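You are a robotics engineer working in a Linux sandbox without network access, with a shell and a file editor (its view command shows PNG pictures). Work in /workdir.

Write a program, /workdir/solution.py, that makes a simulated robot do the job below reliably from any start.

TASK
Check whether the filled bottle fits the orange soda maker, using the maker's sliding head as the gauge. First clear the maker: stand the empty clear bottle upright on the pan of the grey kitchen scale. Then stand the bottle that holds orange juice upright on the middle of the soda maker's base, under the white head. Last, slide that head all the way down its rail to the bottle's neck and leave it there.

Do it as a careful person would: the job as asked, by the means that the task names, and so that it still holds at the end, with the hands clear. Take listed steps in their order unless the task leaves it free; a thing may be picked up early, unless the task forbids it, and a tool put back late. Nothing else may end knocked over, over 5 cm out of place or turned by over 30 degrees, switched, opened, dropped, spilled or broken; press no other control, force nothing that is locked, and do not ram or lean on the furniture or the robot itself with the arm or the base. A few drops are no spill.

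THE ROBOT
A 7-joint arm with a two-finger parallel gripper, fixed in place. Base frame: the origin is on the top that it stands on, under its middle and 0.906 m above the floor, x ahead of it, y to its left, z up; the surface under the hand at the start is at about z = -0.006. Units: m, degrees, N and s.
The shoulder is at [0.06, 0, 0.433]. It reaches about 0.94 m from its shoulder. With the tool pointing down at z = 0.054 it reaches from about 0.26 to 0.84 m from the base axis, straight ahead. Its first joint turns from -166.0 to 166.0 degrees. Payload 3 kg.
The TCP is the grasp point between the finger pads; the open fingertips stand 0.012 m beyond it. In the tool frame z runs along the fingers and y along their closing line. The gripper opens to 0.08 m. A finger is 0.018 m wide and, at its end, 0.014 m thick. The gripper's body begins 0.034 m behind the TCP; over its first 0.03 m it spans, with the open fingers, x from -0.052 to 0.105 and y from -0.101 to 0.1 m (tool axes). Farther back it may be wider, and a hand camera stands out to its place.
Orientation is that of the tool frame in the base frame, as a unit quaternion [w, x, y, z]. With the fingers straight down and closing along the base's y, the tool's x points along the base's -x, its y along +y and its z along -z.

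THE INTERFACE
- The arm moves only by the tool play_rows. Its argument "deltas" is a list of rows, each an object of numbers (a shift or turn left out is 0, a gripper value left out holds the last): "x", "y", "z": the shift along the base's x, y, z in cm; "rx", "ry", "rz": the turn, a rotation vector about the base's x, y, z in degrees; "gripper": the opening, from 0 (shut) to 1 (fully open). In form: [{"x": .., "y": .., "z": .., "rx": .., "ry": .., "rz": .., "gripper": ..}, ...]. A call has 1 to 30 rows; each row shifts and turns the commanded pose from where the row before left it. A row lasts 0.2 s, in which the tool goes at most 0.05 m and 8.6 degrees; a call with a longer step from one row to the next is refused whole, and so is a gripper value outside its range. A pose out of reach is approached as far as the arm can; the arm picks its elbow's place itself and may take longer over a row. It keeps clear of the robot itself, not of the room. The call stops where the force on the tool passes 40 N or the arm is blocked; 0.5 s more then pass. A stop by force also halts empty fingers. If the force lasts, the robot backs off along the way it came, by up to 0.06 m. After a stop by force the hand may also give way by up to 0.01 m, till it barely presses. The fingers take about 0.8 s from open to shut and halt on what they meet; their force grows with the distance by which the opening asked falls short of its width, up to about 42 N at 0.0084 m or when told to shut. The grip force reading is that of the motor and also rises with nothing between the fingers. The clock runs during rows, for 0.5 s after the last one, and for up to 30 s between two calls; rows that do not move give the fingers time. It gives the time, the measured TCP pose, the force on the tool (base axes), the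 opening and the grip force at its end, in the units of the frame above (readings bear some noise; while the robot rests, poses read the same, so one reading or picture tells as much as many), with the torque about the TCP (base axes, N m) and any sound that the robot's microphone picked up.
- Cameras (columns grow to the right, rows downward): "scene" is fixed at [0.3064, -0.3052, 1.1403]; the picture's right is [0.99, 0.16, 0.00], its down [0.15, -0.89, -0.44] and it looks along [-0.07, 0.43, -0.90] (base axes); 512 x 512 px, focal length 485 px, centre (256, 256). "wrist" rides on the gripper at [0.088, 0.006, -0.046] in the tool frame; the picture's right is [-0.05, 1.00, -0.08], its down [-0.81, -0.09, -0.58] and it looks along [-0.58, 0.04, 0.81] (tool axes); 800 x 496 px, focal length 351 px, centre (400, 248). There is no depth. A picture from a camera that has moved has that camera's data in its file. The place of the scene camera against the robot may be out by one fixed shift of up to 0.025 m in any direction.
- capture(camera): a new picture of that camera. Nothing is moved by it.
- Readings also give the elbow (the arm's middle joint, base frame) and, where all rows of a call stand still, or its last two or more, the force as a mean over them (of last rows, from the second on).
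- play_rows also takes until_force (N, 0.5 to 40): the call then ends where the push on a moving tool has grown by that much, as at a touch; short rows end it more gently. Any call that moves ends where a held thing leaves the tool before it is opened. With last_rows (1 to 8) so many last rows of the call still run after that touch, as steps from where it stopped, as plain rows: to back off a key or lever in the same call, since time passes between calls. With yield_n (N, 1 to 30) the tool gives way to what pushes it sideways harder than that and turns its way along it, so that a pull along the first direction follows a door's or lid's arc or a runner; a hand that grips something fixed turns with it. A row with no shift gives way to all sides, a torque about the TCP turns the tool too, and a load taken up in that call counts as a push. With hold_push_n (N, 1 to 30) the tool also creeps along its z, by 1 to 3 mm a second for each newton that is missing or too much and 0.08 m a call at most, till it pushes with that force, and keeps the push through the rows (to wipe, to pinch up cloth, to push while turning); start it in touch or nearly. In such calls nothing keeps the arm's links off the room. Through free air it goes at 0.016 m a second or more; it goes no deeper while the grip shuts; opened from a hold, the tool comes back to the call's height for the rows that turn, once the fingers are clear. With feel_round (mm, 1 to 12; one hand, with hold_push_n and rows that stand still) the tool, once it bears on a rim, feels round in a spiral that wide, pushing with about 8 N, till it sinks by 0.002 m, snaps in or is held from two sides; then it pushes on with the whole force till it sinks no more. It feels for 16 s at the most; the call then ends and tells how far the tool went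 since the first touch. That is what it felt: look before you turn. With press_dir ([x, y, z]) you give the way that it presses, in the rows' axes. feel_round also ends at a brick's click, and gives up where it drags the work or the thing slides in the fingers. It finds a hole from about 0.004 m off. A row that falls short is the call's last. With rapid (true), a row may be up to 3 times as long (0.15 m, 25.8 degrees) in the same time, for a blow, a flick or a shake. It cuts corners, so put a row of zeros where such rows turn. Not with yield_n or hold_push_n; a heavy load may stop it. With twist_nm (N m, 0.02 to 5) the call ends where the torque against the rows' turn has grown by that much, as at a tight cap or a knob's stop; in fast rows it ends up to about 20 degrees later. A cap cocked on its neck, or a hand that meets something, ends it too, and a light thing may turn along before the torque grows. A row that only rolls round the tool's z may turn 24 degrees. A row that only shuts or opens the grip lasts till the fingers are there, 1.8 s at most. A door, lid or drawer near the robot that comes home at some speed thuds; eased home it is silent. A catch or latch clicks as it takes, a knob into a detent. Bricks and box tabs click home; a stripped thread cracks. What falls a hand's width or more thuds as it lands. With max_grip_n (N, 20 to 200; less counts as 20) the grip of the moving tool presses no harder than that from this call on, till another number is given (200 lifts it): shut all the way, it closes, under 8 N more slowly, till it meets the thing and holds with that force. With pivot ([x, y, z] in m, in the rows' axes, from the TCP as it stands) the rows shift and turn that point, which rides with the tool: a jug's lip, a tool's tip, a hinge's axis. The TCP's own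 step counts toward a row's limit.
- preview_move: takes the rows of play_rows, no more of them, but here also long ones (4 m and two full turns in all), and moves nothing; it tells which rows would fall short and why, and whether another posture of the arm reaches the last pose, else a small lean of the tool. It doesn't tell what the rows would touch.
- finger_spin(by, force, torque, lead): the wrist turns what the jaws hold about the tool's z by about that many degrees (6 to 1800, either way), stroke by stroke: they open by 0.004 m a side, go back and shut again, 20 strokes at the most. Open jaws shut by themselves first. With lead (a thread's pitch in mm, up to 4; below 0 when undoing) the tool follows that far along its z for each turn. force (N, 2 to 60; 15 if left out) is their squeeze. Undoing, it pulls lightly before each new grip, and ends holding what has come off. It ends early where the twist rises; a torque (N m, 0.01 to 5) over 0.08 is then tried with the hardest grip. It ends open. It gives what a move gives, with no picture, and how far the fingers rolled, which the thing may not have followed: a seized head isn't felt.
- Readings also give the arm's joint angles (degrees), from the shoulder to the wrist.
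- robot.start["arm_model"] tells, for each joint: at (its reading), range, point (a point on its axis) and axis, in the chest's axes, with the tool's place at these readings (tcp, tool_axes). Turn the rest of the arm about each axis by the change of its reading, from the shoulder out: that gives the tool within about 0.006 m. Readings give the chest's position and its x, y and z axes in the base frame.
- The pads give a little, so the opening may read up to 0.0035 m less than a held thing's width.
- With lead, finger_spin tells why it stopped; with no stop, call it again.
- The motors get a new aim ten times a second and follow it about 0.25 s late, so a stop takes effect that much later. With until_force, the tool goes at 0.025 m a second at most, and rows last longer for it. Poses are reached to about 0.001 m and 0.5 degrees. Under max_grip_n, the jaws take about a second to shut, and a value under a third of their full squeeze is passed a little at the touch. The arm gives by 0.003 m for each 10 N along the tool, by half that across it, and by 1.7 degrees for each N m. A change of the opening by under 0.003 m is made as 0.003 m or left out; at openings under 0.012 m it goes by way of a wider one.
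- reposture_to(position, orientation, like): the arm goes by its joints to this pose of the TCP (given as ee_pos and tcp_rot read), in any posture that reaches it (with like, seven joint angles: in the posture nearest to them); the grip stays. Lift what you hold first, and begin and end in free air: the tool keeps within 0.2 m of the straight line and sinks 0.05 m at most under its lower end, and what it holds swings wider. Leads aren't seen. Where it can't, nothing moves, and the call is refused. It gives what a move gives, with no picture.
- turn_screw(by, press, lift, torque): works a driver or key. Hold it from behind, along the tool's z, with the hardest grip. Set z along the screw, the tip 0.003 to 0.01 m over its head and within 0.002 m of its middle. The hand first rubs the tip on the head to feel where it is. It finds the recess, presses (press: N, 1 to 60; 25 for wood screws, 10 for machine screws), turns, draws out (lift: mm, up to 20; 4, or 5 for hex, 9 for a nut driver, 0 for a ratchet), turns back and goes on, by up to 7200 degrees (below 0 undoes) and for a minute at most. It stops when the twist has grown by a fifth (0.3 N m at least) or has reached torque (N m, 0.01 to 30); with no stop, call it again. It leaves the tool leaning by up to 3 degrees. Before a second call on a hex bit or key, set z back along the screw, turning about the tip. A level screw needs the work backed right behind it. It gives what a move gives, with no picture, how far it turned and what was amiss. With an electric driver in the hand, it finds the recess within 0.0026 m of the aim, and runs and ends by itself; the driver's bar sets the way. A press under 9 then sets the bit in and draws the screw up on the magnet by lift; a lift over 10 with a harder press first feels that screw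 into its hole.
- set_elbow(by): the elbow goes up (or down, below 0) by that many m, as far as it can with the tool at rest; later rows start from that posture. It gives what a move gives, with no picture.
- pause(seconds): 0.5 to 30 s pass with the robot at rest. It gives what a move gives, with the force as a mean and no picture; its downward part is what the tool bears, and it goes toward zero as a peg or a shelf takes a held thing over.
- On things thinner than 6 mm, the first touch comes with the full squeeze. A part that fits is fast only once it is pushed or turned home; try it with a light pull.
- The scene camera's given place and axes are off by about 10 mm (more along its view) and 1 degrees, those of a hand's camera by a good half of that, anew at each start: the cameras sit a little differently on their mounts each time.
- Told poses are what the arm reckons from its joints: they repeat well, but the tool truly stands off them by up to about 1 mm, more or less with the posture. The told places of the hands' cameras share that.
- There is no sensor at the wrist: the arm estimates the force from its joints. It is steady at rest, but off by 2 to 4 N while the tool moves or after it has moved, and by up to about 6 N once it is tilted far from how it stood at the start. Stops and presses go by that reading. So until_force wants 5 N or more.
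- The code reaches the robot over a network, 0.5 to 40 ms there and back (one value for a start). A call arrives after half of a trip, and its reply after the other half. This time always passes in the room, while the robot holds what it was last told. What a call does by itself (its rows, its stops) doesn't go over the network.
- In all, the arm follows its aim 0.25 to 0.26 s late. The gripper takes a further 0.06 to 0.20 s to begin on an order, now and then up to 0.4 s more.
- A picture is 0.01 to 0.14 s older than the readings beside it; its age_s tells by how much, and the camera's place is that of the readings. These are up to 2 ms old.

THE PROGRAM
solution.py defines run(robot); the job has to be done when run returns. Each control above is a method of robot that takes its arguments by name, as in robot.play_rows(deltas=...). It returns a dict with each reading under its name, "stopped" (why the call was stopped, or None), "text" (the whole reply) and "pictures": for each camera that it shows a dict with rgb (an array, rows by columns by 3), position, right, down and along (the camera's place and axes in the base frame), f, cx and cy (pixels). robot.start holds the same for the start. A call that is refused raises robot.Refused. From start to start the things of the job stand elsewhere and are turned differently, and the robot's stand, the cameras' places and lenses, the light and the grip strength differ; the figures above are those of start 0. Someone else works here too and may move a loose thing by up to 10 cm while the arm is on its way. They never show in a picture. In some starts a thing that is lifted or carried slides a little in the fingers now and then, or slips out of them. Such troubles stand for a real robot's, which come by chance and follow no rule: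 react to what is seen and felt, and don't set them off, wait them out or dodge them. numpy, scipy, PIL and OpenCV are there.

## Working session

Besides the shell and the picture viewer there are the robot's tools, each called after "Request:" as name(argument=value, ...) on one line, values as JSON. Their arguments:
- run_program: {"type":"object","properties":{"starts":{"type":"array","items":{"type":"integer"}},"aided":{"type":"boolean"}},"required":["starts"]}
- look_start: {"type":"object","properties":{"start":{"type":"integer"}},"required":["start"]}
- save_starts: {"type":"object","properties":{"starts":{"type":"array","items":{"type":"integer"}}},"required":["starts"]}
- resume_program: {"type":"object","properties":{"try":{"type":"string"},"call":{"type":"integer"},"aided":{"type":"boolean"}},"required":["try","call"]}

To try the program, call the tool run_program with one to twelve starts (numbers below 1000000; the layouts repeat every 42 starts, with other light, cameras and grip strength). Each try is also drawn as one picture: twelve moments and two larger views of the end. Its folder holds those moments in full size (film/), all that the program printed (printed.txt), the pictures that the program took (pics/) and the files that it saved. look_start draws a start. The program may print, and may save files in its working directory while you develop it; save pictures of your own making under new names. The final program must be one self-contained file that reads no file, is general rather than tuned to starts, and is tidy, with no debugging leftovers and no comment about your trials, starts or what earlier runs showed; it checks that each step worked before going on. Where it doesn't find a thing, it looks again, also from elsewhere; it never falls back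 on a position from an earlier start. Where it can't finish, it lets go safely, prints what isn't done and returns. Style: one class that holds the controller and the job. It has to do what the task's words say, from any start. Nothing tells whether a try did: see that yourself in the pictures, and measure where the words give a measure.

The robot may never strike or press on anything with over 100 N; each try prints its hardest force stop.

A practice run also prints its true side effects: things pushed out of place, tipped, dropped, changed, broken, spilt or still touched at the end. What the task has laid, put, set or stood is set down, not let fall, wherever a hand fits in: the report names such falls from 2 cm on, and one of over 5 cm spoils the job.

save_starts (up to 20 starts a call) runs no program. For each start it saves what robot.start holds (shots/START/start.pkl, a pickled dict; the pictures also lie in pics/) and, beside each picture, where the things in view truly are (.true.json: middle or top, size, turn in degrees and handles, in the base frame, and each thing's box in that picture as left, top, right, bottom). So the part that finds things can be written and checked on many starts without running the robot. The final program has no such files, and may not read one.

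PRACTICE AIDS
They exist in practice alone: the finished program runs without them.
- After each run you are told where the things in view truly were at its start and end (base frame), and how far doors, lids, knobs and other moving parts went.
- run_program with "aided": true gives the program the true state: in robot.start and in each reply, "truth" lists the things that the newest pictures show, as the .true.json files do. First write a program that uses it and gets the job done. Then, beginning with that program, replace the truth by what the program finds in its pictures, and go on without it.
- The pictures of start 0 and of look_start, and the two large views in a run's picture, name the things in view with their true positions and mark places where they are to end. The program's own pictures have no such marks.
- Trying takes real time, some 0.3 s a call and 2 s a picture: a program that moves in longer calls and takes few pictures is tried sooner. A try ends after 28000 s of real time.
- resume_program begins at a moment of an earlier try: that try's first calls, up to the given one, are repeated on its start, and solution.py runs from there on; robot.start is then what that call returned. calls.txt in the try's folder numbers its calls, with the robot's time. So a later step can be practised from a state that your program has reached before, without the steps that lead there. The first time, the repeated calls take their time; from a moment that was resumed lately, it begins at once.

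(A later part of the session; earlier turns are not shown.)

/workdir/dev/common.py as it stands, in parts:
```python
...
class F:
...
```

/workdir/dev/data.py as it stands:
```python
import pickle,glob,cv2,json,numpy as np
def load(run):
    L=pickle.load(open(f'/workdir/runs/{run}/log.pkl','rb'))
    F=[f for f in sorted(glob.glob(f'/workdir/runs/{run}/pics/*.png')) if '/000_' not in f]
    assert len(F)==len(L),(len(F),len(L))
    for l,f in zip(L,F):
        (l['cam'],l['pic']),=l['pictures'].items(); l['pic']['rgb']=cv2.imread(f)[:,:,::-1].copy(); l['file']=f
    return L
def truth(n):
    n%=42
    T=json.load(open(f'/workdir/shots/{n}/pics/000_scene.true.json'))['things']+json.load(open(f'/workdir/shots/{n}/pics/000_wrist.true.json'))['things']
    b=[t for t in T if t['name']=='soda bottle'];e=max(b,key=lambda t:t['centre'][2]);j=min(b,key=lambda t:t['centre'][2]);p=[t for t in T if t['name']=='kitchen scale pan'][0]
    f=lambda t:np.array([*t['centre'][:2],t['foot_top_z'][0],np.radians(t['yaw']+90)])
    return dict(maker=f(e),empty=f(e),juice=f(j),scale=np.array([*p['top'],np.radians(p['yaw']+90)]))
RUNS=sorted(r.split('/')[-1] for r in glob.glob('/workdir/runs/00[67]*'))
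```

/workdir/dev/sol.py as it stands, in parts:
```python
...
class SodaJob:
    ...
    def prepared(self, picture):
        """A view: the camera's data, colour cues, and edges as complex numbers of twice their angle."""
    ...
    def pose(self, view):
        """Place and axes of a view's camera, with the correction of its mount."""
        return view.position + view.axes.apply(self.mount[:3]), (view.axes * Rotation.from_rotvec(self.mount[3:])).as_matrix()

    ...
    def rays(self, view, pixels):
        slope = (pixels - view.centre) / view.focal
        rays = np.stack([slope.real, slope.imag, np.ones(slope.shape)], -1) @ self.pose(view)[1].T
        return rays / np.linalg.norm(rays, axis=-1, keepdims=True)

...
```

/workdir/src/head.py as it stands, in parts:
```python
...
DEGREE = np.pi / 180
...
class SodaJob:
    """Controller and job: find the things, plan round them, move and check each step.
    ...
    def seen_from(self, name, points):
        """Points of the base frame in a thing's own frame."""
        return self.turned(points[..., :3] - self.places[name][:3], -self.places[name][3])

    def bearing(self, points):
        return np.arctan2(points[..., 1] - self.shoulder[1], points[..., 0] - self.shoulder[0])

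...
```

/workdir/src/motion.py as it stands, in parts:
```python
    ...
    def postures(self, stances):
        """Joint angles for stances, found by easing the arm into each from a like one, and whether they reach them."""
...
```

```bash
cd /workdir && cat src/vision.py && cat src/spy.py src/devrun.py
```

```text
    # ------------------------------------------------------------------ pictures

    def look(self):
        self.now = self.robot.pause(seconds=0.6)
        return self.prepared(self.robot.capture(camera="wrist")["pictures"]["wrist"])

    def prepared(self, picture):
        """A view: the camera's data, colour cues, and edges as complex numbers of twice their angle."""
        rgb = np.ascontiguousarray(picture["rgb"], np.uint8)
        axes = Rotation.from_matrix(np.column_stack([picture[key] for key in ("right", "down", "along")]))
        view = SimpleNamespace(rgb=rgb, position=np.array(picture["position"], float), axes=axes, focal=picture["f"],
                               centre=complex(picture["cx"] - 0.5, picture["cy"] - 0.5), edges=[])
        for blur in (3.0, 1.5, 0.8):
            smooth = cv2.GaussianBlur(rgb.astype(np.float32), (0, 0), blur)
            slope = blur * (cv2.Sobel(smooth, -1, 1, 0) + 1j * cv2.Sobel(smooth, -1, 0, 1)) / 8
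            view.contrast = (slope ** 2).mean(2)
            view.edges.append(view.contrast / ((abs(slope) ** 2).mean(2) + 6))
        view.tint, view.cues = self.cues(np.log(smooth + 4))
        return view

    def cues(self, colour):
        """From log colours: the tint as a complex multiple of the worktop's, and colour cues from 0 to 1."""
        def ramp(value, low, high):
            return ((value - low) / (high - low)).clip(0, 1)

        def commonest(guess):
            tints = tint[(light > np.log(40)) & (light < np.log(240))]
            for reach in (0.3, 0.2, 0.15, 0.1):
                alike = np.r_[guess, tints[abs(tints - guess) < reach]]
                guess = complex(np.median(alike.real), np.median(alike.imag))
            return guess

        light, green, blue = np.moveaxis(colour, 2, 0)
        tint = light - green + 1j * (green - blue)
        if self.tints is None:
            cast = commonest(0j)
            self.tints = cast, commonest(cast + 0.4 + 0.4j) - cast
        cast, worktop = self.tints
        tint -= cast
        wood = ramp(abs(tint - worktop), 0.27, 0.14)
        light = light - np.average(light, weights=wood + 1e-3)
        red, yellow, neutral = tint.real, tint.imag, ramp(abs(tint), 0.33, 0.18)
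        return tint / worktop, {
            "wood": wood,
            "grey": neutral * ramp(light, -0.7, -0.4),
            "white": neutral * ramp(light, 0, 0.3),
            "paint": ramp(red, 0.25, 0.5) * ramp(red - yellow, 0.05, 0.25),
            "juice": ramp(np.minimum(red, yellow), 0.1, 0.25) * ramp(red - yellow, 0.35, 0.15) * ramp(light, -0.1, 0.25)}

    def pose(self, view):
        """Place and axes of a view's camera, with the correction of its mount."""
        return view.position + view.axes.apply(self.mount[:3]), (view.axes * Rotation.from_rotvec(self.mount[3:])).as_matrix()

    def project(self, view, points):
        """Pixels (column + row j) of points; far outside the picture for those behind the camera."""
        eye, axes = self.pose(view)
        x, y, depth = np.moveaxis((points - eye) @ axes, -1, 0)
        return view.centre + view.focal * (x + 1j * y) / depth.clip(1e-6)

    def rays(self, view, pixels):
        slope = (pixels - view.centre) / view.focal
        rays = np.stack([slope.real, slope.imag, np.ones(slope.shape)], -1) @ self.pose(view)[1].T
        return rays / np.linalg.norm(rays, axis=-1, keepdims=True)

    @staticmethod
    def sample(image, pixels):
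        """An image's values at pixels (0 outside it), and which pixels lie in it."""
        columns, rows = np.rint(pixels.real), np.rint(pixels.imag)
        inside = (columns >= 0) & (columns < image.shape[1]) & (rows >= 0) & (rows < image.shape[0])
        return image[(rows * inside).astype(int), (columns * inside).astype(int)] * inside, inside

    def calibrate(self, views):
        """Correct the hand camera's mount so that rays to the same spot from different views meet."""
        sift = cv2.SIFT_create(3000, contrastThreshold=0.015, enable_precise_upscale=True)
        features = [(view, *sift.detectAndCompute(cv2.cvtColor(view.rgb, cv2.COLOR_RGB2GRAY), None)) for view in views]
        pairs = []
        for (one, spots, looks), (other, other_spots, other_looks) in combinations(features, 2):
            if min(len(spots), len(other_spots)) > 8 and np.linalg.norm(one.position - other.position) > 0.03:
                pixels = [(complex(*spots[best.queryIdx].pt), complex(*other_spots[best.trainIdx].pt))
                          for best, second in cv2.BFMatcher().knnMatch(looks, other_looks, k=2)
                          if best.distance < 0.75 * second.distance]
                pairs.append((one, other, np.reshape(pixels, (-1, 2))))

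        def misses(mount):
            self.mount = mount
            parts = [0.3 * mount / np.repeat([0.005, 0.01], 3)]
            for one, other, pixels in pairs:
                rays = np.stack([self.rays(one, pixels[:, 0]), self.rays(other, pixels[:, 1])])
                normals = np.cross(self.pose(one)[0] - self.pose(other)[0], rays)
                parts.append(one.focal * (normals[0] * rays[1]).sum(1) / np.sqrt((normals ** 2).sum((0, 2))))
            return np.concatenate(parts)

        for limit in (10, 2):
            kept = abs(misses(self.mount)) < limit
            self.mount = least_squares(lambda mount: misses(mount)[kept], self.mount,
                                       loss="cauchy", f_scale=limit / 5, x_scale=0.005).x

    # ------------------------------------------------------------------ what things look like

    @staticmethod
    def border(back, front, half_width, height, sides):
        """Short strokes along the sides of a level rectangle, of which the back comes last."""
        corners = np.array([(x, y * half_width, height) for x, y in ((back, -1), (front, -1), (front, 1), (back, 1))])
        strokes = []
        for start, end in zip(corners[:sides], np.roll(corners, -1, 0)):
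            marks = np.linspace(start, end, int(np.linalg.norm(end - start) / 0.014) + 2)
            strokes.append(np.stack([marks[:-1], marks[1:]], 1))
        return np.concatenate(strokes)

    def ring(self, radius, height, angles):
        """Strokes of a level circle about the origin."""
        return radius * self.heading(angles[..., None] + (-0.02, 0.02)) + height * UP

    def flanks(self, eye, profile, heights):
        """Strokes of the two sides of an upright round body, as seen from eyes."""
        heights = np.add.outer(heights, (-0.001, 0.001))
        radii = np.interp(heights, *profile)
        taper = np.diff(radii) / np.diff(heights)
        x, y, z = eye.T[:, :, None, None]
        spread = np.arccos(((radii + taper * (z - heights)) / np.hypot(x, y)).clip(-1, 1))
        return np.concatenate([radii[..., None] * self.heading(np.arctan2(y, x) + side * spread) + heights[..., None] * UP
                               for side in (-1, 1)], 1)

    def outline(self, name, places, view):
        """Pixels and normals of the edges that a thing would show at each of some places."""
        eye = self.turned(self.pose(view)[0] - places[:, :3], -places[:, 3])
        if name == "maker":
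            parts = [self.border(0.07, -BASE_HALF_WIDTH, BASE_HALF_WIDTH, -0.003, 3),
                     self.flanks(eye, ([0], [COLUMN_RADIUS]), np.linspace(0.04, 0.32, 10)) + (COLUMN_X, 0, 0)]
        elif name == "head":
            parts = [self.border(0.07, -0.033, 0.031, height, 3) for height in (HEAD_BOTTOM + 0.003, HEAD_TOP - 0.003)]
        elif name == "scale":
            parts = [self.border(SCALE_BACK, SCALE_FRONT, SCALE_HALF_WIDTH, -0.002, 4)]
        else:
            facing = np.arctan2(eye[:, 1:2], eye[:, :1])
            parts = [self.flanks(eye, BOTTLE_PROFILE, np.linspace(0.012, 0.2, 14)),
                     self.ring(BOTTLE_RADIUS, 0.004, facing + np.linspace(-1.3, 1.3, 6)),
                     self.ring(NECK_RADIUS, BOTTLE_HEIGHT, facing + np.arange(8) * np.pi / 4)]
        strokes = np.concatenate([np.broadcast_to(part, (len(places), *part.shape[-3:])) for part in parts], 1)
        ends = self.project(view, self.on(places[:, None, None], strokes))
        return ends.mean(2), 1j * np.exp(1j * np.angle(ends[..., 1] - ends[..., 0]))

    def likeness(self, name, places, views, sharpness=1):
        """How well views show a thing's edges, and its colours, at each of some places (0 to 1 each)."""
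        found, expected = np.zeros((2, 2, len(places)))
        for view in views:
            pixels, normals = self.outline(name, places, view)
            edges, inside = self.sample(view.edges[sharpness], pixels)
            found[0] += ((edges / normals ** 2).real.clip(0) ** 4).mean(1)
            expected[0] += inside.mean(1)
            for cue, points in PATCHES[name]:
                shade, inside = self.sample(view.cues[cue], self.project(view, self.on(places[:, None], points)))
                found[1] += shade.mean(1) / len(PATCHES[name])
                expected[1] += inside.mean(1) / len(PATCHES[name])
        return found / expected.clip(0.3 * len(views))

    def search(self, name, views, guess, spread):
        """The place within `spread` of a guess that fits best, by ever finer random tries."""
        spread = np.asarray(spread, float)
        grain = np.minimum(spread, (0.012, 0.012, 0.004, 0.2))
        count = int(np.clip(np.prod((2 * spread / (0.008, 0.008, 0.02, 0.5)).clip(1)), 400, 20000))
        places = guess + spread * (2 * qmc.Halton(4, seed=self.random).random(count) - 1)
        for sharpness, keep, part in ((0, 200, 1.5), (0, 100, 1), (0, 50, 0.5), (1, 20, 0.25), (1, 10, 0.1), (1, 1, 0)):
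            if name in BOTTLES:
                places[:, 2] = self.level(places)
            best = places[np.argsort((-2, -1) @ self.likeness(name, places, views, sharpness))[:keep]]
            places = np.vstack([best, self.random.normal(best.repeat(12, 0), part * grain)])
            places = places.clip(guess - spread, guess + spread)
        return self.refined(name, views, best[0], spread > 0)

    def refined(self, name, views, place, free):
        """A place whose free numbers are fitted to the nearest edges in the views."""
        def moved(change):
            return (place + change * free)[None]

        for reach in (4, 3, 2):
            offsets = np.arange(-reach, reach + 0.1, 0.5)
            targets = []
            for view in views:
                pixels, normals = (part[0] for part in self.outline(name, place[None], view))
                contrast = self.sample(view.contrast, pixels[:, None] + offsets * normals[:, None])[0]
                contrast = (contrast / normals[:, None] ** 2).real.clip(0) * np.exp(-(offsets / reach) ** 2)
                peak = contrast.max(1)
                shift = (contrast ** 3 @ offsets) / (contrast ** 3 + 1e-9).sum(1)
                targets.append((view, pixels + shift * normals, peak / (peak + 6) / normals))

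            def misses(change):
                return np.concatenate([((self.outline(name, moved(change), view)[0][0] - target) * weight).real
                                       for view, target, weight in targets] + [change * (100, 100, 100, 10)])

            place = moved(least_squares(misses, np.zeros(4), loss="cauchy", f_scale=reach / 3, x_scale=0.002).x)[0]
        return place


class Spy:
    """Development only: logs calls."""
    def __init__(s, robot):
        s.r = robot; s.start = robot.start; s.Refused = robot.Refused; s.log = []; s.last = robot.start; s.truth = {}; s.tag = ''; s.newest = []
        s.note(robot.start)
    def note(s, r):
        if r.get('truth'): s.newest = r['truth']
        for t in r.get('truth') or []:
            n = t['name']; p = np.array(t.get('centre', t.get('top')))
            if n == 'soda bottle':
                if not any(np.allclose(p, o, atol=0.0015) for o in s.truth.setdefault('bottles', [])):
                    s.truth['bottles'].append(p); print('      TRUTH bottle', p, 'tilt', t.get('tilt'))
            else:
                if n in s.truth and not any(w in n for w in ('half', 'egg', 'jar')) and np.linalg.norm(p - s.truth[n].get('centre', s.truth[n].get('top'))) > 0.003: print('      TRUTH moved', n, p)
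                s.truth[n] = t
    def __getattr__(s, name):
        def call(**k):
            try: r = getattr(s.r, name)(**k)
            except s.Refused as e:
                print('   REFUSED', name, e); raise
            if 'ee_pos' in r:
                s.last = r
                known = ('time_s', 'ee_pos', 'tcp_rot', 'force', 'wrist_torque', 'grip_width', 'gripper_force', 'joint angles', 'elbow', 'chest', 'joints allow', 'mean force', 'stops so far')
                print('  ', name[:6], len(k.get('deltas', ())), r['time_s'], r['ee_pos'], 'F', r['force'], 'g', r['grip_width'], r['gripper_force'], np.round(r['joint angles']).astype(int).tolist(), '|'.join(l for l in r['text'].split('\n') if not l.startswith(known)))
            if name == 'capture':
                pics = {c: {a: b for a, b in p.items() if a != 'rgb'} for c, p in r['pictures'].items()}
                s.log.append(dict(tag=s.tag, now={a: b for a, b in s.last.items() if a not in ('pictures', 'truth')}, pictures=pics, truth=r.get('truth')))
                print('   capture', len(s.log) - 1, k['camera'], s.tag)
            s.note(r)
            return r
        return call
    def save(s):
        import pickle; pickle.dump(s.log, open('log.pkl', 'wb'))


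class Dev(SodaJob):
    def look(self):
        import sys
        f = sys._getframe(1); names = []
        while f and f.f_code.co_name != 'work': names.append(f.f_code.co_name); f = f.f_back
        self.robot.tag = '/'.join(n for n in names[::-1] if n not in ('look_from', 'transfer', '<listcomp>'))
        return super().look()
    def search(self, name, views, guess, spread):
        p = super().search(name, views, guess, spread); e = ''
        key = {'maker': 'soda maker base', 'scale': 'kitchen scale pan', 'head': 'x'}.get(name, 'soda bottle')
        T = [np.array(t['top']) if 'top' in t else np.r_[t['centre'][:2], t['foot_top_z'][0]] for t in getattr(self.robot, 'newest', []) if t['name'] == key]
        if T: e = 'err %s' % (1000 * min((p[:3] - t for t in T), key=np.linalg.norm)).round(1)
        print('   SEARCH', name, len(views), spread[0], p, self.likeness(name, p[None], views)[:, 0].round(2), e)
        return p
    def grip_stances(self, foot, bottles):
        s = super().grip_stances(foot, bottles); q = self.postures(s)[0]
        print('   STANCES rel', self.seen_from('maker', foot).round(3), 'psi', np.degrees(s[0, 3] - self.places['maker'][3]).round(), 'swing', np.degrees(s[0, 5]).round(), 'strain', self.strain(q, self.obstacles(bottles), False).round(1))
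        return s


def run(robot):
    import io, contextlib, traceback
    np.set_printoptions(precision=4, suppress=True, linewidth=200)
    out = io.StringIO()
    with contextlib.redirect_stdout(out):
        spy = Spy(robot)
        try:
            Dev(spy).work()
        except Exception:
            print(traceback.format_exc())
        spy.save()
    open('trace.txt', 'w').write(out.getvalue())
    print(out.getvalue().strip().split('\n')[-1])
```

View /workdir/start0/pics/000_scene.png

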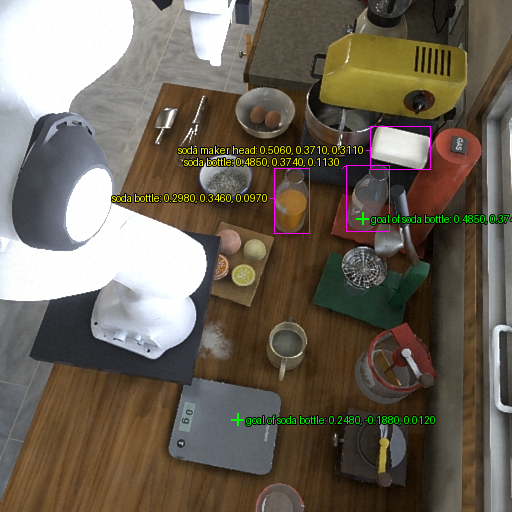

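```bash
cd /workdir && cat dev/common.py && ls runs | tail -30 && cd dev && python -c "
from common import *
np.set_printoptions(precision=3,suppress=True,linewidth=200)
for n in range(30):
    j=SodaJob(F(n));T=truth(n);j.places=T
    print(n,'maker',T['maker'][:2],round(np.degrees(T['maker'][3])),'robot rel',j.seen_from('maker',j.shoulder)[:2],'juice',j.seen_from('maker',T['juice'])[:2],'scale',j.seen_from('maker',T['scale'])[:2],'r',round(np.linalg.norm((T['scale'][:3]-j.shoulder)[:2]),2), 'b',round(np.degrees(j.bearing(T['scale'])-T['maker'][3])), round(np.degrees(j.bearing(T['maker'])-T['maker'][3])))
"
```

```text
from data import *
from sol import *
import time,sys,os
np.set_printoptions(precision=2,suppress=True,linewidth=200)
class F:
    def __init__(s,n): s.start=pickle.load(open(f'/workdir/shots/{n%42}/start.pkl','rb'))
def err(p,t):
    d=p-t; return np.r_[1000*SodaJob.turned(d[:3],-t[3]),np.degrees((d[3]+np.pi)%(2*np.pi)-np.pi)].round(1)
def each(runs=RUNS):
    for run in runs:
        n=int(run.split('start')[1]);L=load(run);T=truth(n);j=SodaJob(F(n))
        V=[j.prepared(l['pic'],'wrist') for l in L[:7]]
        f=f'/workdir/runs/{run}/mount.npy'
        if os.path.exists(f): j.mount['wrist']=np.load(f)
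        else: j.calibrate(V);np.save(f,j.mount['wrist'])
        yield run,L,T,j,V
003_start0
004_start3
005_start3
005_start4
006_start3
006_start4
007_start1
007_start11
007_start15
007_start2
007_start20
007_start25
007_start29
007_start8
008_start20
0 maker [0.485 0.374] -8 robot rel [-0.369 -0.429] juice [-0.181 -0.054] scale [-0.156 -0.59 ] r 0.27 b -37 49
1 maker [0.512 0.345] -12 robot rel [-0.37  -0.431] juice [-0.076 -0.231] scale [-0.114 -0.61 ] r 0.31 b -35 49
2 maker [0.458 0.365] -1 robot rel [-0.392 -0.372] juice [-0.117 -0.147] scale [-0.243 -0.582] r 0.26 b -55 44
3 maker [0.484 0.395] 0 robot rel [-0.424 -0.395] juice [-0.156 -0.224] scale [-0.211 -0.565] r 0.27 b -39 43
4 maker [0.445 0.413] 7 robot rel [-0.433 -0.363] juice [-0.128 -0.025] scale [-0.238 -0.556] r 0.27 b -45 40
5 maker [0.465 0.514] 3 robot rel [-0.431 -0.492] juice [-0.103 -0.248] scale [-0.2   -0.581] r 0.25 b -21 49
6 maker [0.484 0.336] -5 robot rel [-0.393 -0.372] juice [-0.137 -0.099] scale [-0.208 -0.578] r 0.28 b -48 43
7 maker [0.517 0.36 ] -9 robot rel [-0.395 -0.427] juice [-0.093 -0.211] scale [-0.153 -0.625] r 0.31 b -39 47
8 maker [0.232 0.498] 42 robot rel [-0.461 -0.255] juice [-0.142 -0.146] scale [-0.253 -0.569] r 0.38 b -56 29
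9 maker [0.534 0.328] -12 robot rel [-0.395 -0.419] juice [-0.132 -0.16 ] scale [-0.18  -0.612] r 0.29 b -42 47
10 maker [0.525 0.401] 5 robot rel [-0.498 -0.359] juice [-0.129 -0.001] scale [-0.286 -0.537] r 0.28 b -40 36
11 maker [0.789 0.069] -43 robot rel [-0.486 -0.547] juice [-0.134 -0.132] scale [-0.256 -0.53 ] r 0.23 b 4 48
12 maker [0.49  0.352] 10 robot rel [-0.485 -0.272] juice [-0.144  0.003] scale [-0.321 -0.52 ] r 0.3 b -57 29
13 maker [0.51  0.251] -11 robot rel [-0.394 -0.332] juice [-0.11  -0.181] scale [-0.138 -0.611] r 0.38 b -47 40
14 maker [0.423 0.431] 1 robot rel [-0.37  -0.425] juice [-0.149 -0.   ] scale [-0.168 -0.565] r 0.25 b -35 49
15 maker [ 0.602 -0.088] -46 robot rel [-0.44  -0.329] juice [-0.12  -0.158] scale [-0.234 -0.559] r 0.31 b -48 37
16 maker [0.498 0.349] 7 robot rel [-0.477 -0.293] juice [-0.155 -0.054] scale [-0.277 -0.53 ] r 0.31 b -50 32
17 maker [ 0.599 -0.042] -35 robot rel [-0.466 -0.275] juice [-0.147 -0.1  ] scale [-0.29  -0.518] r 0.3 b -54 31
18 maker [0.455 0.377] -5 robot rel [-0.361 -0.41 ] juice [-0.084 -0.221] scale [-0.108 -0.617] r 0.33 b -39 49
19 maker [0.504 0.412] -3 robot rel [-0.422 -0.435] juice [-0.138 -0.071] scale [-0.193 -0.624] r 0.3 b -40 46
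20 maker [0.454 0.581] 0 robot rel [-0.394 -0.581] juice [-0.145 -0.115] scale [-0.189 -0.563] r 0.21 b 5 56
21 maker [0.496 0.543] 7 robot rel [-0.499 -0.486] juice [-0.117 -0.16 ] scale [-0.273 -0.535] r 0.23 b -12 44
22 maker [0.475 0.307] -2 robot rel [-0.404 -0.321] juice [-0.118 -0.082] scale [-0.168 -0.608] r 0.37 b -51 38
23 maker [0.514 0.349] 10 robot rel [-0.508 -0.265] juice [-0.132 -0.007] scale [-0.315 -0.494] r 0.3 b -50 28
24 maker [0.519 0.33 ] -4 robot rel [-0.435 -0.361] juice [-0.165  0.013] scale [-0.257 -0.59 ] r 0.29 b -52 40
25 maker [0.385 0.413] 8 robot rel [-0.379 -0.364] juice [-0.037 -0.167] scale [-0.157 -0.55 ] r 0.29 b -40 44
26 maker [0.537 0.313] -1 robot rel [-0.471 -0.321] juice [-0.156  0.018] scale [-0.279 -0.549] r 0.3 b -50 34
27 maker [0.537 0.314] 2 robot rel [-0.488 -0.297] juice [-0.129 -0.142] scale [-0.3   -0.554] r 0.32 b -54 31
28 maker [0.486 0.361] 2 robot rel [-0.438 -0.346] juice [-0.175 -0.034] scale [-0.278 -0.582] r 0.28 b -56 38
29 maker [0.436 0.444] 14 robot rel [-0.472 -0.34 ] juice [-0.144  0.046] scale [-0.266 -0.531] r 0.28 b -43 36
```

```bash
cd /workdir/dev && cat > c2.py <<'E'
from common import *
j=SodaJob(F(1));print(j.arm['range'].T)
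lo,hi=j.arm['range'].T
for r,z in((.55,.21),(.47,.22),(.47,.34),(.35,.34),(.28,.34),(.28,.21),(.21,.21),(.72,.21),(.63,.34)):
  print('r',r,'z',z)
  for p in(20,) if z<.3 else (10,20,35):
    for sw in(-60,-30,0,30,60):
        S=np.array([[j.shoulder[0]+r,j.shoulder[1],z,d*DEGREE,p*DEGREE,sw*DEGREE] for d in range(-130,-9,15)])
        q,ok=j.postures(S);m=np.minimum(np.degrees(q)-lo,hi-np.degrees(q))
        print(f'  p{p} sw{sw:4d}',' '.join(f'{x.min():4.0f}:{x.argmin()+1}' if o else '   -  ' for x,o in zip(m,ok)))
print(list(range(-130,-9,15)))
E
python c2.py
```

```text
[[-164.  -99. -164.    6. -164.  -33. -209.]
 [ 164.   99.  164.  174.  164.  179.  119.]]
r 0.55 z 0.21
  p20 sw -60   -4:7   -0:7    0:7   -4:7  -16:7    4:7   26:7   23:5   -1:5
  p20 sw -30  -11:7  -12:7  -11:7   -7:7   -1:7    6:7   16:7   24:5    0:5
  p20 sw   0    1:7   -1:7   -2:7   -1:7    1:7    5:7   10:7   16:7   -0:5
  p20 sw  30   11:7    7:7    4:7    2:7    2:7    2:7    4:7    8:7   -2:5
  p20 sw  60   18:7   12:7    7:7    2:7   -2:7   -6:7   -8:7  -11:7  -12:7
r 0.47 z 0.22
  p20 sw -60   -7:7   -5:7   -7:7  -15:7   -4:7   11:7   25:7   23:4    2:5
  p20 sw -30   -4:7   -5:7   -4:7   -0:7    5:7   11:7   18:7   21:4    1:5
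  p20 sw   0    8:7    5:7    4:7    5:7    7:7   10:7   15:7   20:7   -0:5
  p20 sw  30   18:7   13:7   10:7    8:7    8:7    9:7   11:7   15:7   -1:5
  p20 sw  60   30:7   22:7   15:7   10:7    6:7    4:7    3:7    4:7   -4:5
r 0.47 z 0.34
  p10 sw -60   -7:7   -9:7  -14:7  -12:7   -5:7   -0:7    1:7    1:7   -0:5
  p10 sw -30   -9:7   -9:7   -8:7   -6:7   -3:7   -0:7    3:7    7:7    1:5
  p10 sw   0    1:7   -2:7   -3:7   -3:7   -3:7   -0:7    3:7   10:7    2:5
  p10 sw  30   10:7    5:7    1:7   -2:7   -2:7   -1:7    4:7   13:7    2:5
  p10 sw  60   23:7   13:7    6:7    1:7   -2:7   -1:7    6:7   16:4    2:5
  p20 sw -60  -10:7  -11:7  -14:7  -13:7   -9:7   -7:7   -9:7  -10:7   -4:7
  p20 sw -30   -7:7   -9:7   -9:7   -9:7   -8:7   -7:7   -5:7   -1:7    5:5
  p20 sw   0    2:7   -3:7   -5:7   -7:7   -8:7   -7:7   -4:7    4:7    3:5
  p20 sw  30   10:7    3:7   -2:7   -5:7   -7:7   -7:7   -2:7    8:7    2:5
  p20 sw  60   21:7   11:7    3:7   -3:7   -7:7   -7:7    0:7   18:7   -3:5
  p35 sw -60  -15:7  -13:7  -14:7  -15:7  -16:7  -13:7   -9:7   -6:7  -12:7
  p35 sw -30   -5:7   -9:7  -12:7  -15:7  -15:7  -13:7  -12:7  -15:7   -3:7
  p35 sw   0    1:7   -5:7  -10:7  -14:7  -15:7  -13:7  -13:7  -12:7    7:7
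  p35 sw  30    7:7   -0:7   -7:7  -13:7  -14:7  -12:7  -14:7   -7:7    5:5
  p35 sw  60   17:7    6:7   -3:7  -12:7  -13:7  -10:7  -16:7    7:7   -9:5
r 0.35 z 0.34
  p10 sw -60  -10:7   -7:7   -2:7    2:7    4:7    1:7   -9:7  -13:7  -15:7
  p10 sw -30    3:7    2:7    2:7    3:7    3:7    2:7   -3:4   -9:4  -10:4
  p10 sw   0    9:7    6:7    4:7    3:7    2:7    2:7   -2:4   -7:4   -9:4
  p10 sw  30   16:7   10:7    6:7    3:7    2:7    2:7   -1:4   -5:4   -7:4
  p10 sw  60   28:7   18:7   10:7    4:7   -0:7   -1:7   -0:4   -2:4   -5:4
  p20 sw -60   -4:7   -2:7    0:7    2:7    1:7   -7:7  -12:7  -10:4   -8:4
  p20 sw -30    4:7    2:7    1:7   -0:7   -2:7   -5:7  -11:7  -14:7   -6:7
  p20 sw   0    8:7    4:7    1:7   -1:7   -4:7   -6:7   -7:7   -4:4   -4:4
  p20 sw  30   13:7    7:7    1:7   -3:7   -6:7   -7:7   -4:7   -2:4   -2:4
  p20 sw  60   21:7   11:7    2:7   -6:7  -12:7  -15:7   -0:7    4:4   -8:5
  p35 sw -60    4:7    3:7    2:7   -0:7   -6:7  -14:7   -2:4   -6:4   -4:4
  p35 sw -30    5:7    1:7   -2:7   -6:7  -11:7  -14:7   -7:7   -3:4   -9:7
  p35 sw   0    6:7    1:7   -5:7  -10:7  -15:7  -12:7   -8:7  -14:7    5:4
  p35 sw  30    7:7   -0:7   -7:7  -14:7  -12:7   -7:7   -8:7    3:7   -9:5
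  p35 sw  60    9:7   -2:7  -13:7   -7:7    5:7   -1:4    -     -2:5    6:5
r 0.28 z 0.34
  p10 sw -60    2:7    5:7    8:7   11:7    7:4   -3:4  -17:4  -28:4  -24:4
  p10 sw -30    9:7    8:7    8:7    8:7    6:4   -3:4  -15:4  -27:4  -24:4
  p10 sw   0   13:7   10:7    8:7    6:7    4:7   -4:4  -14:4  -24:4  -23:4
  p10 sw  30   17:7   12:7    8:7    4:7    1:7   -4:4  -14:4  -21:4  -20:4
  p10 sw  60   25:7   16:7    7:7    0:7   -6:7  -11:7  -16:4  -18:4  -16:4
  p20 sw -60    9:7   10:7   11:7   11:7    6:4   -5:7  -18:4  -28:4  -21:4
  p20 sw -30   11:7    9:7    7:7    5:7    1:7   -5:7  -16:4  -25:4  -19:4
  p20 sw   0   12:7    8:7    4:7    1:7   -3:7   -8:7  -15:4  -22:4  -16:4
  p20 sw  30   13:7    7:7    2:7   -3:7   -8:7  -14:7  -16:4  -17:4  -13:4
  p20 sw  60   15:7    5:7   -4:7  -13:7  -10:7  -10:4  -20:4   -6:4  -10:4
  p35 sw -60   18:7   16:7   14:7    9:7   -0:7  -14:7  -16:4  -24:4  -21:4
  p35 sw -30   12:7    8:7    4:7   -1:7   -8:7  -13:7  -14:4  -21:4  -15:4
  p35 sw   0    9:7    3:7   -2:7   -8:7  -15:7   -7:7  -15:4  -20:4   -7:4
  p35 sw  30    5:7   -2:7   -9:7  -15:7   -6:7  -10:4  -19:4  -14:7  -14:5
  p35 sw  60   -2:7  -13:7   -8:7    4:7   -4:4  -12:4  -21:4  -15:5   -6:4
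r 0.28 z 0.21
  p20 sw -60  -12:7   -9:7   -2:7    7:7    9:4    3:4   -2:4   -8:4  -13:4
  p20 sw -30   10:7   11:7   13:7   16:7   10:4    4:4   -3:4   -8:4  -13:4
  p20 sw   0   19:7   18:7   18:7   17:4   10:4    4:4   -3:4   -8:4  -13:4
  p20 sw  30   28:7   25:7   23:7   17:4   10:4    4:4   -3:4   -8:4  -13:4
  p20 sw  60   39:4   33:4   26:4   19:4   11:4    4:4   -3:4   -8:4  -12:4
r 0.21 z 0.21
  p20 sw -60   -2:7    2:7    8:7    6:4    1:4   -4:4  -10:4  -17:4  -23:4
  p20 sw -30   16:7   17:7   13:4    8:4    2:4   -4:4  -10:4  -16:4  -22:4
  p20 sw   0   23:7   19:4   14:4    8:4    2:4   -4:4  -10:4  -16:4  -22:4
  p20 sw  30   24:4   20:4   14:4    8:4    2:4   -4:4  -10:4  -16:4  -21:4
  p20 sw  60   26:4   21:4   16:4    9:4    3:4   -4:4  -10:4  -16:4  -21:4
r 0.72 z 0.21
  p20 sw -60    -      -      9:7   10:7    7:7   -5:7    3:7   28:5  -10:5
  p20 sw -30    -      -     -1:7   -5:7  -11:7  -12:7    1:7   19:7    1:5
  p20 sw   0    -      -     -6:7  -12:7  -16:7  -12:7   -5:7    4:7    2:5
  p20 sw  30    -      -     -8:7  -14:7  -16:7  -15:7  -13:7   -9:7   -2:7
  p20 sw  60    -      -     -6:7  -10:7   -9:7   -7:7   -4:7   -1:7   -3:5
r 0.63 z 0.34
  p10 sw -60    -      7:7    5:7   -1:7  -11:7   -9:7    6:7   23:7   -0:5
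  p10 sw -30    -     -5:7   -8:7  -12:7  -14:7   -8:7    1:7   12:7    1:5
  p10 sw   0    -    -13:7  -15:7  -15:7  -13:7   -9:7   -3:7    6:7    1:5
  p10 sw  30    -    -15:7  -14:7  -14:7  -13:7  -11:7   -6:7    1:7    1:5
  p10 sw  60    -    -15:7  -14:7  -15:7  -16:7  -16:7  -14:7   -9:7   -1:7
  p20 sw -60    4:7    6:7    6:7    3:7   -4:7  -14:7   -4:7   17:7   -5:5
  p20 sw -30   -6:7   -7:7   -7:7   -9:7  -12:7  -15:7   -8:7    4:7    2:5
  p20 sw   0  -13:7  -15:7  -14:7  -14:7  -15:7  -15:7  -10:7   -1:7    5:5
  p20 sw  30  -14:7  -12:7  -14:7  -15:7  -16:7  -16:7  -13:7   -6:7    6:7
  p20 sw  60  -14:7   -9:7  -12:7  -15:7  -15:7  -13:7  -14:7  -15:7   -8:7
  p35 sw -60    0:7    6:7   10:7   11:7    9:7    5:7   -3:7   -6:7    -  
  p35 sw -30  -12:7   -8:7   -4:7   -2:7   -2:7   -2:7   -5:7  -14:7    8:5
  p35 sw   0  -11:7  -16:7  -12:7   -8:7   -5:7   -4:7   -4:7   -9:7   -4:7
  p35 sw  30   -3:7   -9:7  -15:7  -12:7   -8:7   -5:7   -4:7   -6:7  -15:7
  p35 sw  60    2:7   -4:7  -11:7  -15:7  -10:7   -5:7   -2:7    0:7    1:7
[-130, -115, -100, -85, -70, -55, -40, -25, -10]
```

```bash
cd /workdir && cat dev/data.py; ls runs/007_start1/pics | head -30; ls runs/007_start1 runs/007_start1/film; cd dev; python - <<'E'
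from common import *
import json,glob,collections
D=collections.defaultdict(list)
for n in range(30):
    j=SodaJob(F(n));j.places=truth(n);seen=set()
    for f in glob.glob(f'/workdir/shots/{n}/pics/*.true.json'):
        J=json.load(open(f));J=J if isinstance(J,list) else J['things']
        for t in J:
            p=np.array(t.get('centre',t.get('top')));r=j.seen_from('maker',p)
            if r[1]<-.3 and 'foot_top_z' in t: D[t['name']].append([*r[:2],t['foot_top_z'][1]-j.places['maker'][2],*t.get('size',[0,0,0])[:2]])
for k,v in D.items(): v=np.array(v);print(k,len(v),v.min(0),v.max(0))
E
```

```text
import pickle,glob,cv2,json,numpy as np
def load(run):
    L=pickle.load(open(f'/workdir/runs/{run}/log.pkl','rb'))
    F=[f for f in sorted(glob.glob(f'/workdir/runs/{run}/pics/*.png')) if '/000_' not in f]
    assert len(F)==len(L),(len(F),len(L))
    for l,f in zip(L,F):
        (l['cam'],l['pic']),=l['pictures'].items(); l['pic']['rgb']=cv2.imread(f)[:,:,::-1].copy(); l['file']=f
    return L
def truth(n):
    n%=42
    T=json.load(open(f'/workdir/shots/{n}/pics/000_scene.true.json'))['things']+json.load(open(f'/workdir/shots/{n}/pics/000_wrist.true.json'))['things']
    b=[t for t in T if t['name']=='soda bottle'];e=max(b,key=lambda t:t['centre'][2]);j=min(b,key=lambda t:t['centre'][2]);p=[t for t in T if t['name']=='kitchen scale pan'][0]
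    f=lambda t:np.array([*t['centre'][:2],t['foot_top_z'][0],np.radians(t['yaw']+90)])
    return dict(maker=f(e),empty=f(e),juice=f(j),scale=np.array([*p['top'],np.radians(p['yaw']+90)]))
RUNS=sorted(r.split('/')[-1] for r in glob.glob('/workdir/runs/00[67]*'))
000_scene.json
000_scene.png
000_wrist.json
000_wrist.png
005_wrist.json
005_wrist.png
008_wrist.json
008_wrist.png
012_wrist.json
012_wrist.png
015_wrist.json
015_wrist.png
019_wrist.json
019_wrist.png
024_wrist.json
024_wrist.png
027_wrist.json
027_wrist.png
039_wrist.json
039_wrist.png
040_scene.json
040_scene.png
043_wrist.json
043_wrist.png
048_wrist.json
048_wrist.png
056_wrist.json
056_wrist.png
057_scene.json
057_scene.png
runs/007_start1:
calls.txt
film
film.png
log.pkl
mount.npy
pics
printed.txt
solution.py
trace.txt

runs/007_start1/film:
00_0s.png
01_12s.png
02_31s.png
03_42s.png
04_48s.png
05_66s.png
06_76s.png
07_86s.png
08_93s.png
09_102s.png
10_123s.png
11_133s.png
butter churn 2 [-0.01 -0.4   0.17  0.13  0.12] [-0.01 -0.4   0.17  0.13  0.12]
```

View /workdir/runs/007_start1/pics/015_wrist.png

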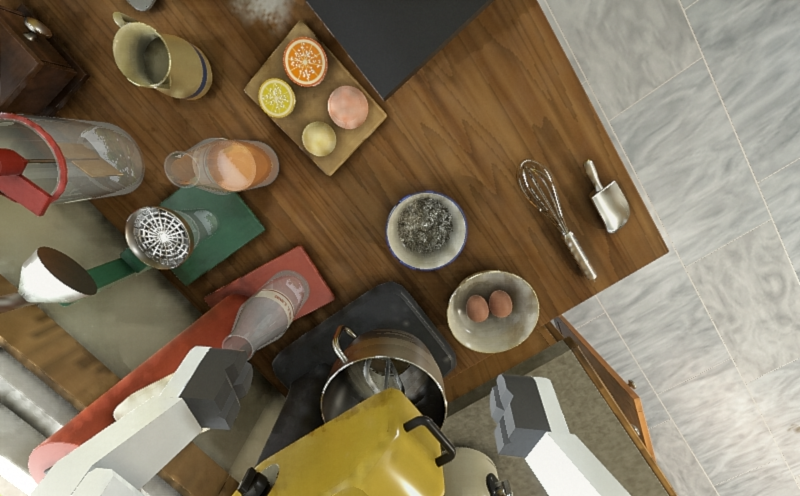

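View /workdir/runs/007_start1/film.png

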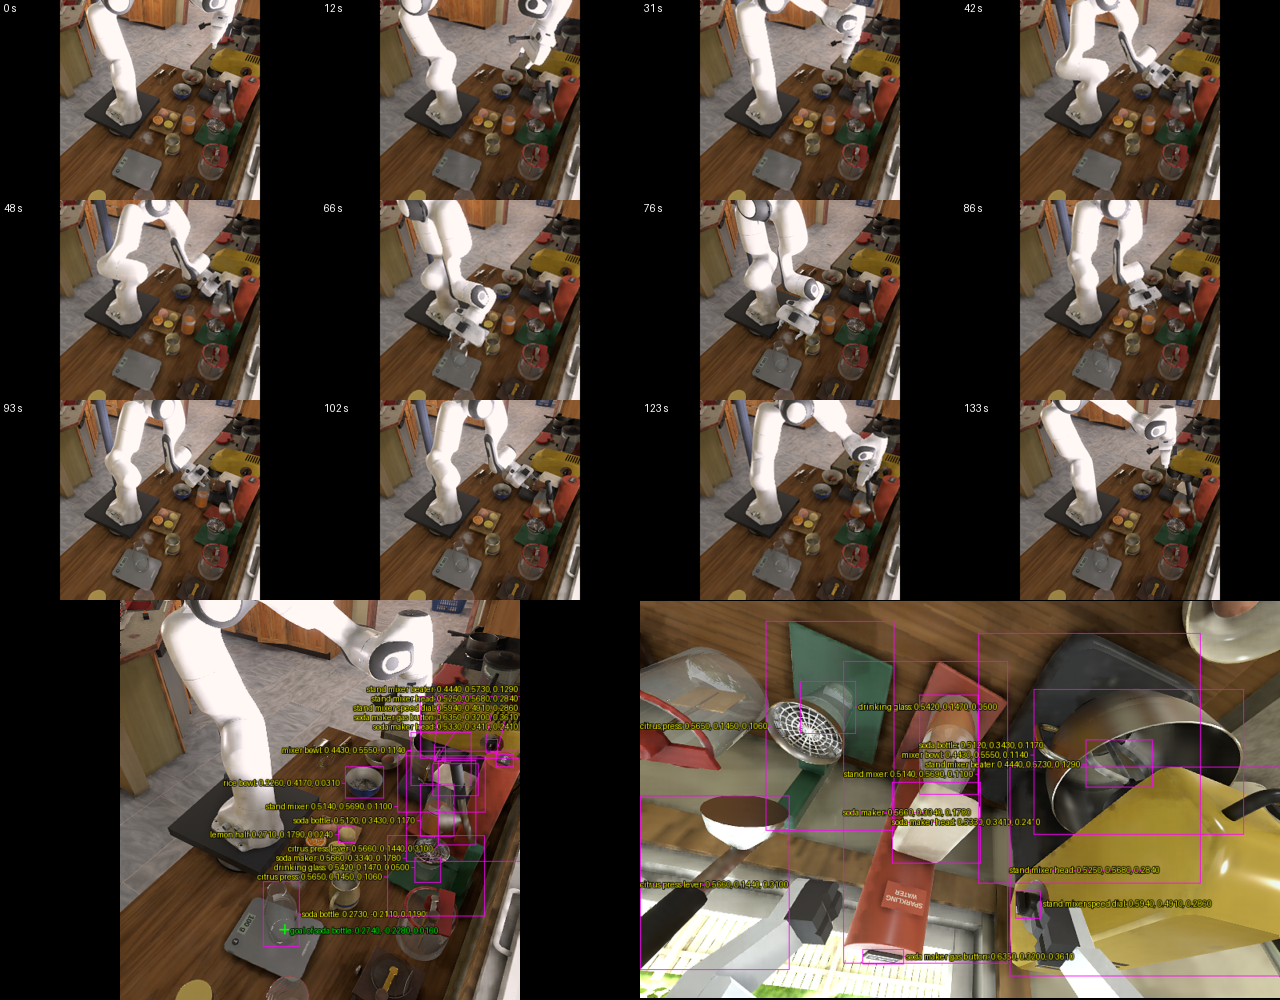

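View /workdir/runs/007_start1/pics/005_wrist.png

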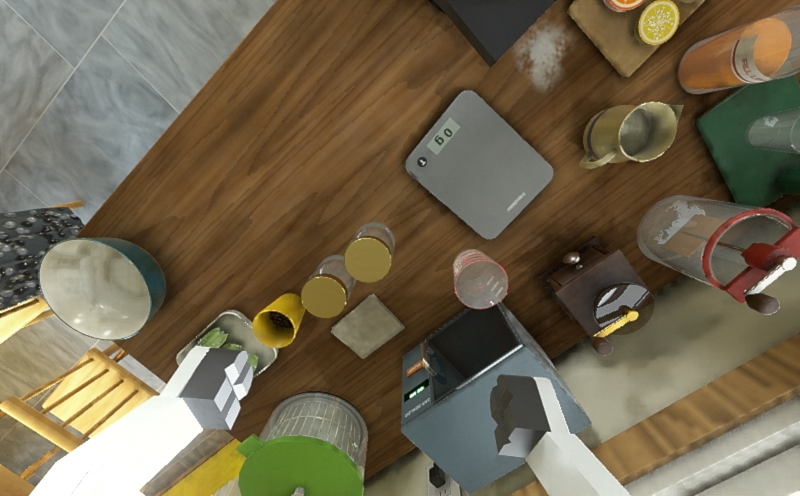

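```bash
cd /workdir/dev; python - <<'E'
from common import *
import json,glob,collections
D=collections.defaultdict(list)
for run in RUNS:
    n=int(run.split('start')[1]);j=SodaJob(F(n));j.places=truth(n);seen=set()
    for l in pickle.load(open(f'/workdir/runs/{run}/log.pkl','rb'))[:4]:
        for t in l['truth'] or []:
            p=np.array(t.get('centre',t.get('top')));r=j.seen_from('maker',p)
            if r[1]<-.3 : D[t['name']].append([*r,*t.get('size',[0,0,0])[:3]] if len(t.get('size',[0,0,0]))==3 else [*r,0,0,0])
for k,v in D.items(): v=np.array(v);print(k,len(v),v.min(0),v.max(0))
E
```

```text
kitchen scale pan 40 [-0.27 -0.61  0.    0.    0.    0.  ] [-0.11 -0.53  0.    0.    0.    0.  ]
jar lid 15 [-0.36 -0.92  0.09  0.08  0.08  0.02] [-0.12 -0.77  0.1   0.08  0.08  0.02]
kitchen window sash 17 [ 0.22 -0.44  0.47  0.    0.    0.  ] [ 0.33 -0.38  0.47  0.    0.    0.  ]
churn crank 17 [-0.02 -0.44  0.19  0.    0.    0.  ] [ 0.17 -0.39  0.19  0.    0.    0.  ]
pepper mill crank 11 [ 0.01 -0.61  0.14  0.    0.    0.  ] [ 0.18 -0.58  0.14  0.    0.    0.  ]
kitchen window lock 2 [ 0.26 -0.42  0.69  0.    0.    0.  ] [ 0.26 -0.42  0.69  0.    0.    0.  ]
jar sealer door 2 [-0.11 -0.78  0.09  0.    0.    0.  ] [ 0.   -0.78  0.09  0.    0.    0.  ]
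```

```bash
cd /workdir/dev; python - <<'E'
from common import *
run='007_start1';L=load(run);j=SodaJob(F(1));j.places=truth(1);j.mount=np.load(f'/workdir/runs/{run}/mount.npy')
v=j.prepared(L[0]['pic']);eye=j.pose(v)[0]
def at(px,z):
    r=j.rays(v,np.array([complex(*px)]))[0];p=eye+r*(j.places['maker'][2]+z-eye[2])/r[2];return j.seen_from('maker',p).round(3)
np.set_printoptions(precision=3)
for px in((497,303),(403,352)): print('foot',at(px,-.016))
for z in(.15,.18,.21):
    print(z,[at(px,z) for px in((525,345),(401,430),(470,493),(590,435))])
print('cup',at((470,265),-.016),at((484,283),.08),at((484,283),.1))
print('mill',at((575,240),-.016),at((623,310),.12),at((602,345),.16))
print('churn',at((665,225),-.016),at((760,255),.16),at((765,303),.2))
for run in RUNS:
    n=int(run.split('start')[1]);j=SodaJob(F(n));j.places=truth(n);s={}
    for l in pickle.load(open(f'/workdir/runs/{run}/log.pkl','rb')):
        for t in l['truth'] or []:
            if t['name'] in('jar sealer door','pepper mill crank','churn crank','kitchen window sash'): s[t['name'][:11]]=j.seen_from('maker',np.array(t.get('centre',t.get('top'))))[:2].round(2).tolist()
    print(n,'scale',j.seen_from('maker',j.places['scale'])[:2],round(np.degrees(j.places['scale'][3]-j.places['maker'][3])),dict(sorted(s.items())))
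E
```

```text
foot [ 0.129 -0.709 -0.016]
foot [ 0.126 -0.937 -0.016]
0.15 [array([ 0.118, -0.705,  0.15 ]), array([ 0.158, -0.959,  0.15 ]), array([ 0.347, -0.929,  0.15 ]), array([ 0.334, -0.691,  0.15 ])]
0.18 [array([ 0.095, -0.705,  0.18 ]), array([ 0.132, -0.942,  0.18 ]), array([ 0.308, -0.914,  0.18 ]), array([ 0.295, -0.692,  0.18 ])]
0.21 [array([ 0.071, -0.705,  0.21 ]), array([ 0.106, -0.924,  0.21 ]), array([ 0.268, -0.898,  0.21 ]), array([ 0.257, -0.693,  0.21 ])]
cup [ 0.027 -0.716 -0.016] [ 0.028 -0.71   0.08 ] [ 0.018 -0.71   0.1  ]
mill [ 0.089 -0.521 -0.016] [ 0.165 -0.546  0.12 ] [ 0.171 -0.608  0.16 ]
churn [ 0.151 -0.367 -0.016] [ 0.15  -0.374  0.16 ] [ 0.184 -0.418  0.2  ]
3 scale [-0.211 -0.565] -9 {'churn crank': [0.11, -0.43], 'jar sealer ': [-0.03, -0.8], 'kitchen win': [0.26, -0.42], 'pepper mill': [0.08, -0.6]}
4 scale [-0.238 -0.556] -3 {'churn crank': [0.09, -0.41], 'jar sealer ': [-0.07, -0.79], 'kitchen win': [0.25, -0.43], 'pepper mill': [0.05, -0.61]}
1 scale [-0.114 -0.61 ] 17 {'churn crank': [0.17, -0.4], 'jar sealer ': [0.1, -0.8], 'kitchen win': [0.33, -0.38], 'pepper mill': [0.18, -0.59]}
11 scale [-0.256 -0.53 ] -8 {'churn crank': [-0.0, -0.39], 'jar sealer ': [-0.11, -0.78], 'kitchen win': [0.23, -0.44], 'pepper mill': [0.02, -0.6]}
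15 scale [-0.234 -0.559] -14 {'churn crank': [-0.02, -0.4], 'jar sealer ': [-0.06, -0.8], 'kitchen win': [0.25, -0.44], 'pepper mill': [0.06, -0.61]}
2 scale [-0.243 -0.582] -4 {'churn crank': [0.12, -0.44], 'jar sealer ': [-0.03, -0.79], 'kitchen win': [0.27, -0.42], 'pepper mill': [0.08, -0.6]}
20 scale [-0.189 -0.563] -4 {'churn crank': [0.12, -0.41], 'jar sealer ': [0.0, -0.78], 'kitchen win': [0.28, -0.39], 'pepper mill': [0.1, -0.58]}
25 scale [-0.157 -0.55 ] 5 {'churn crank': [0.13, -0.42], 'jar sealer ': [0.01, -0.79], 'kitchen win': [0.33, -0.43], 'pepper mill': [0.13, -0.6]}
29 scale [-0.266 -0.531] -16 {'churn crank': [0.03, -0.39], 'jar sealer ': [-0.12, -0.78], 'kitchen win': [0.22, -0.44], 'pepper mill': [0.01, -0.6]}
8 scale [-0.253 -0.569] 6 {'churn crank': [0.1, -0.41], 'jar sealer ': [-0.07, -0.79], 'kitchen win': [0.24, -0.42], 'pepper mill': [0.05, -0.6]}
```

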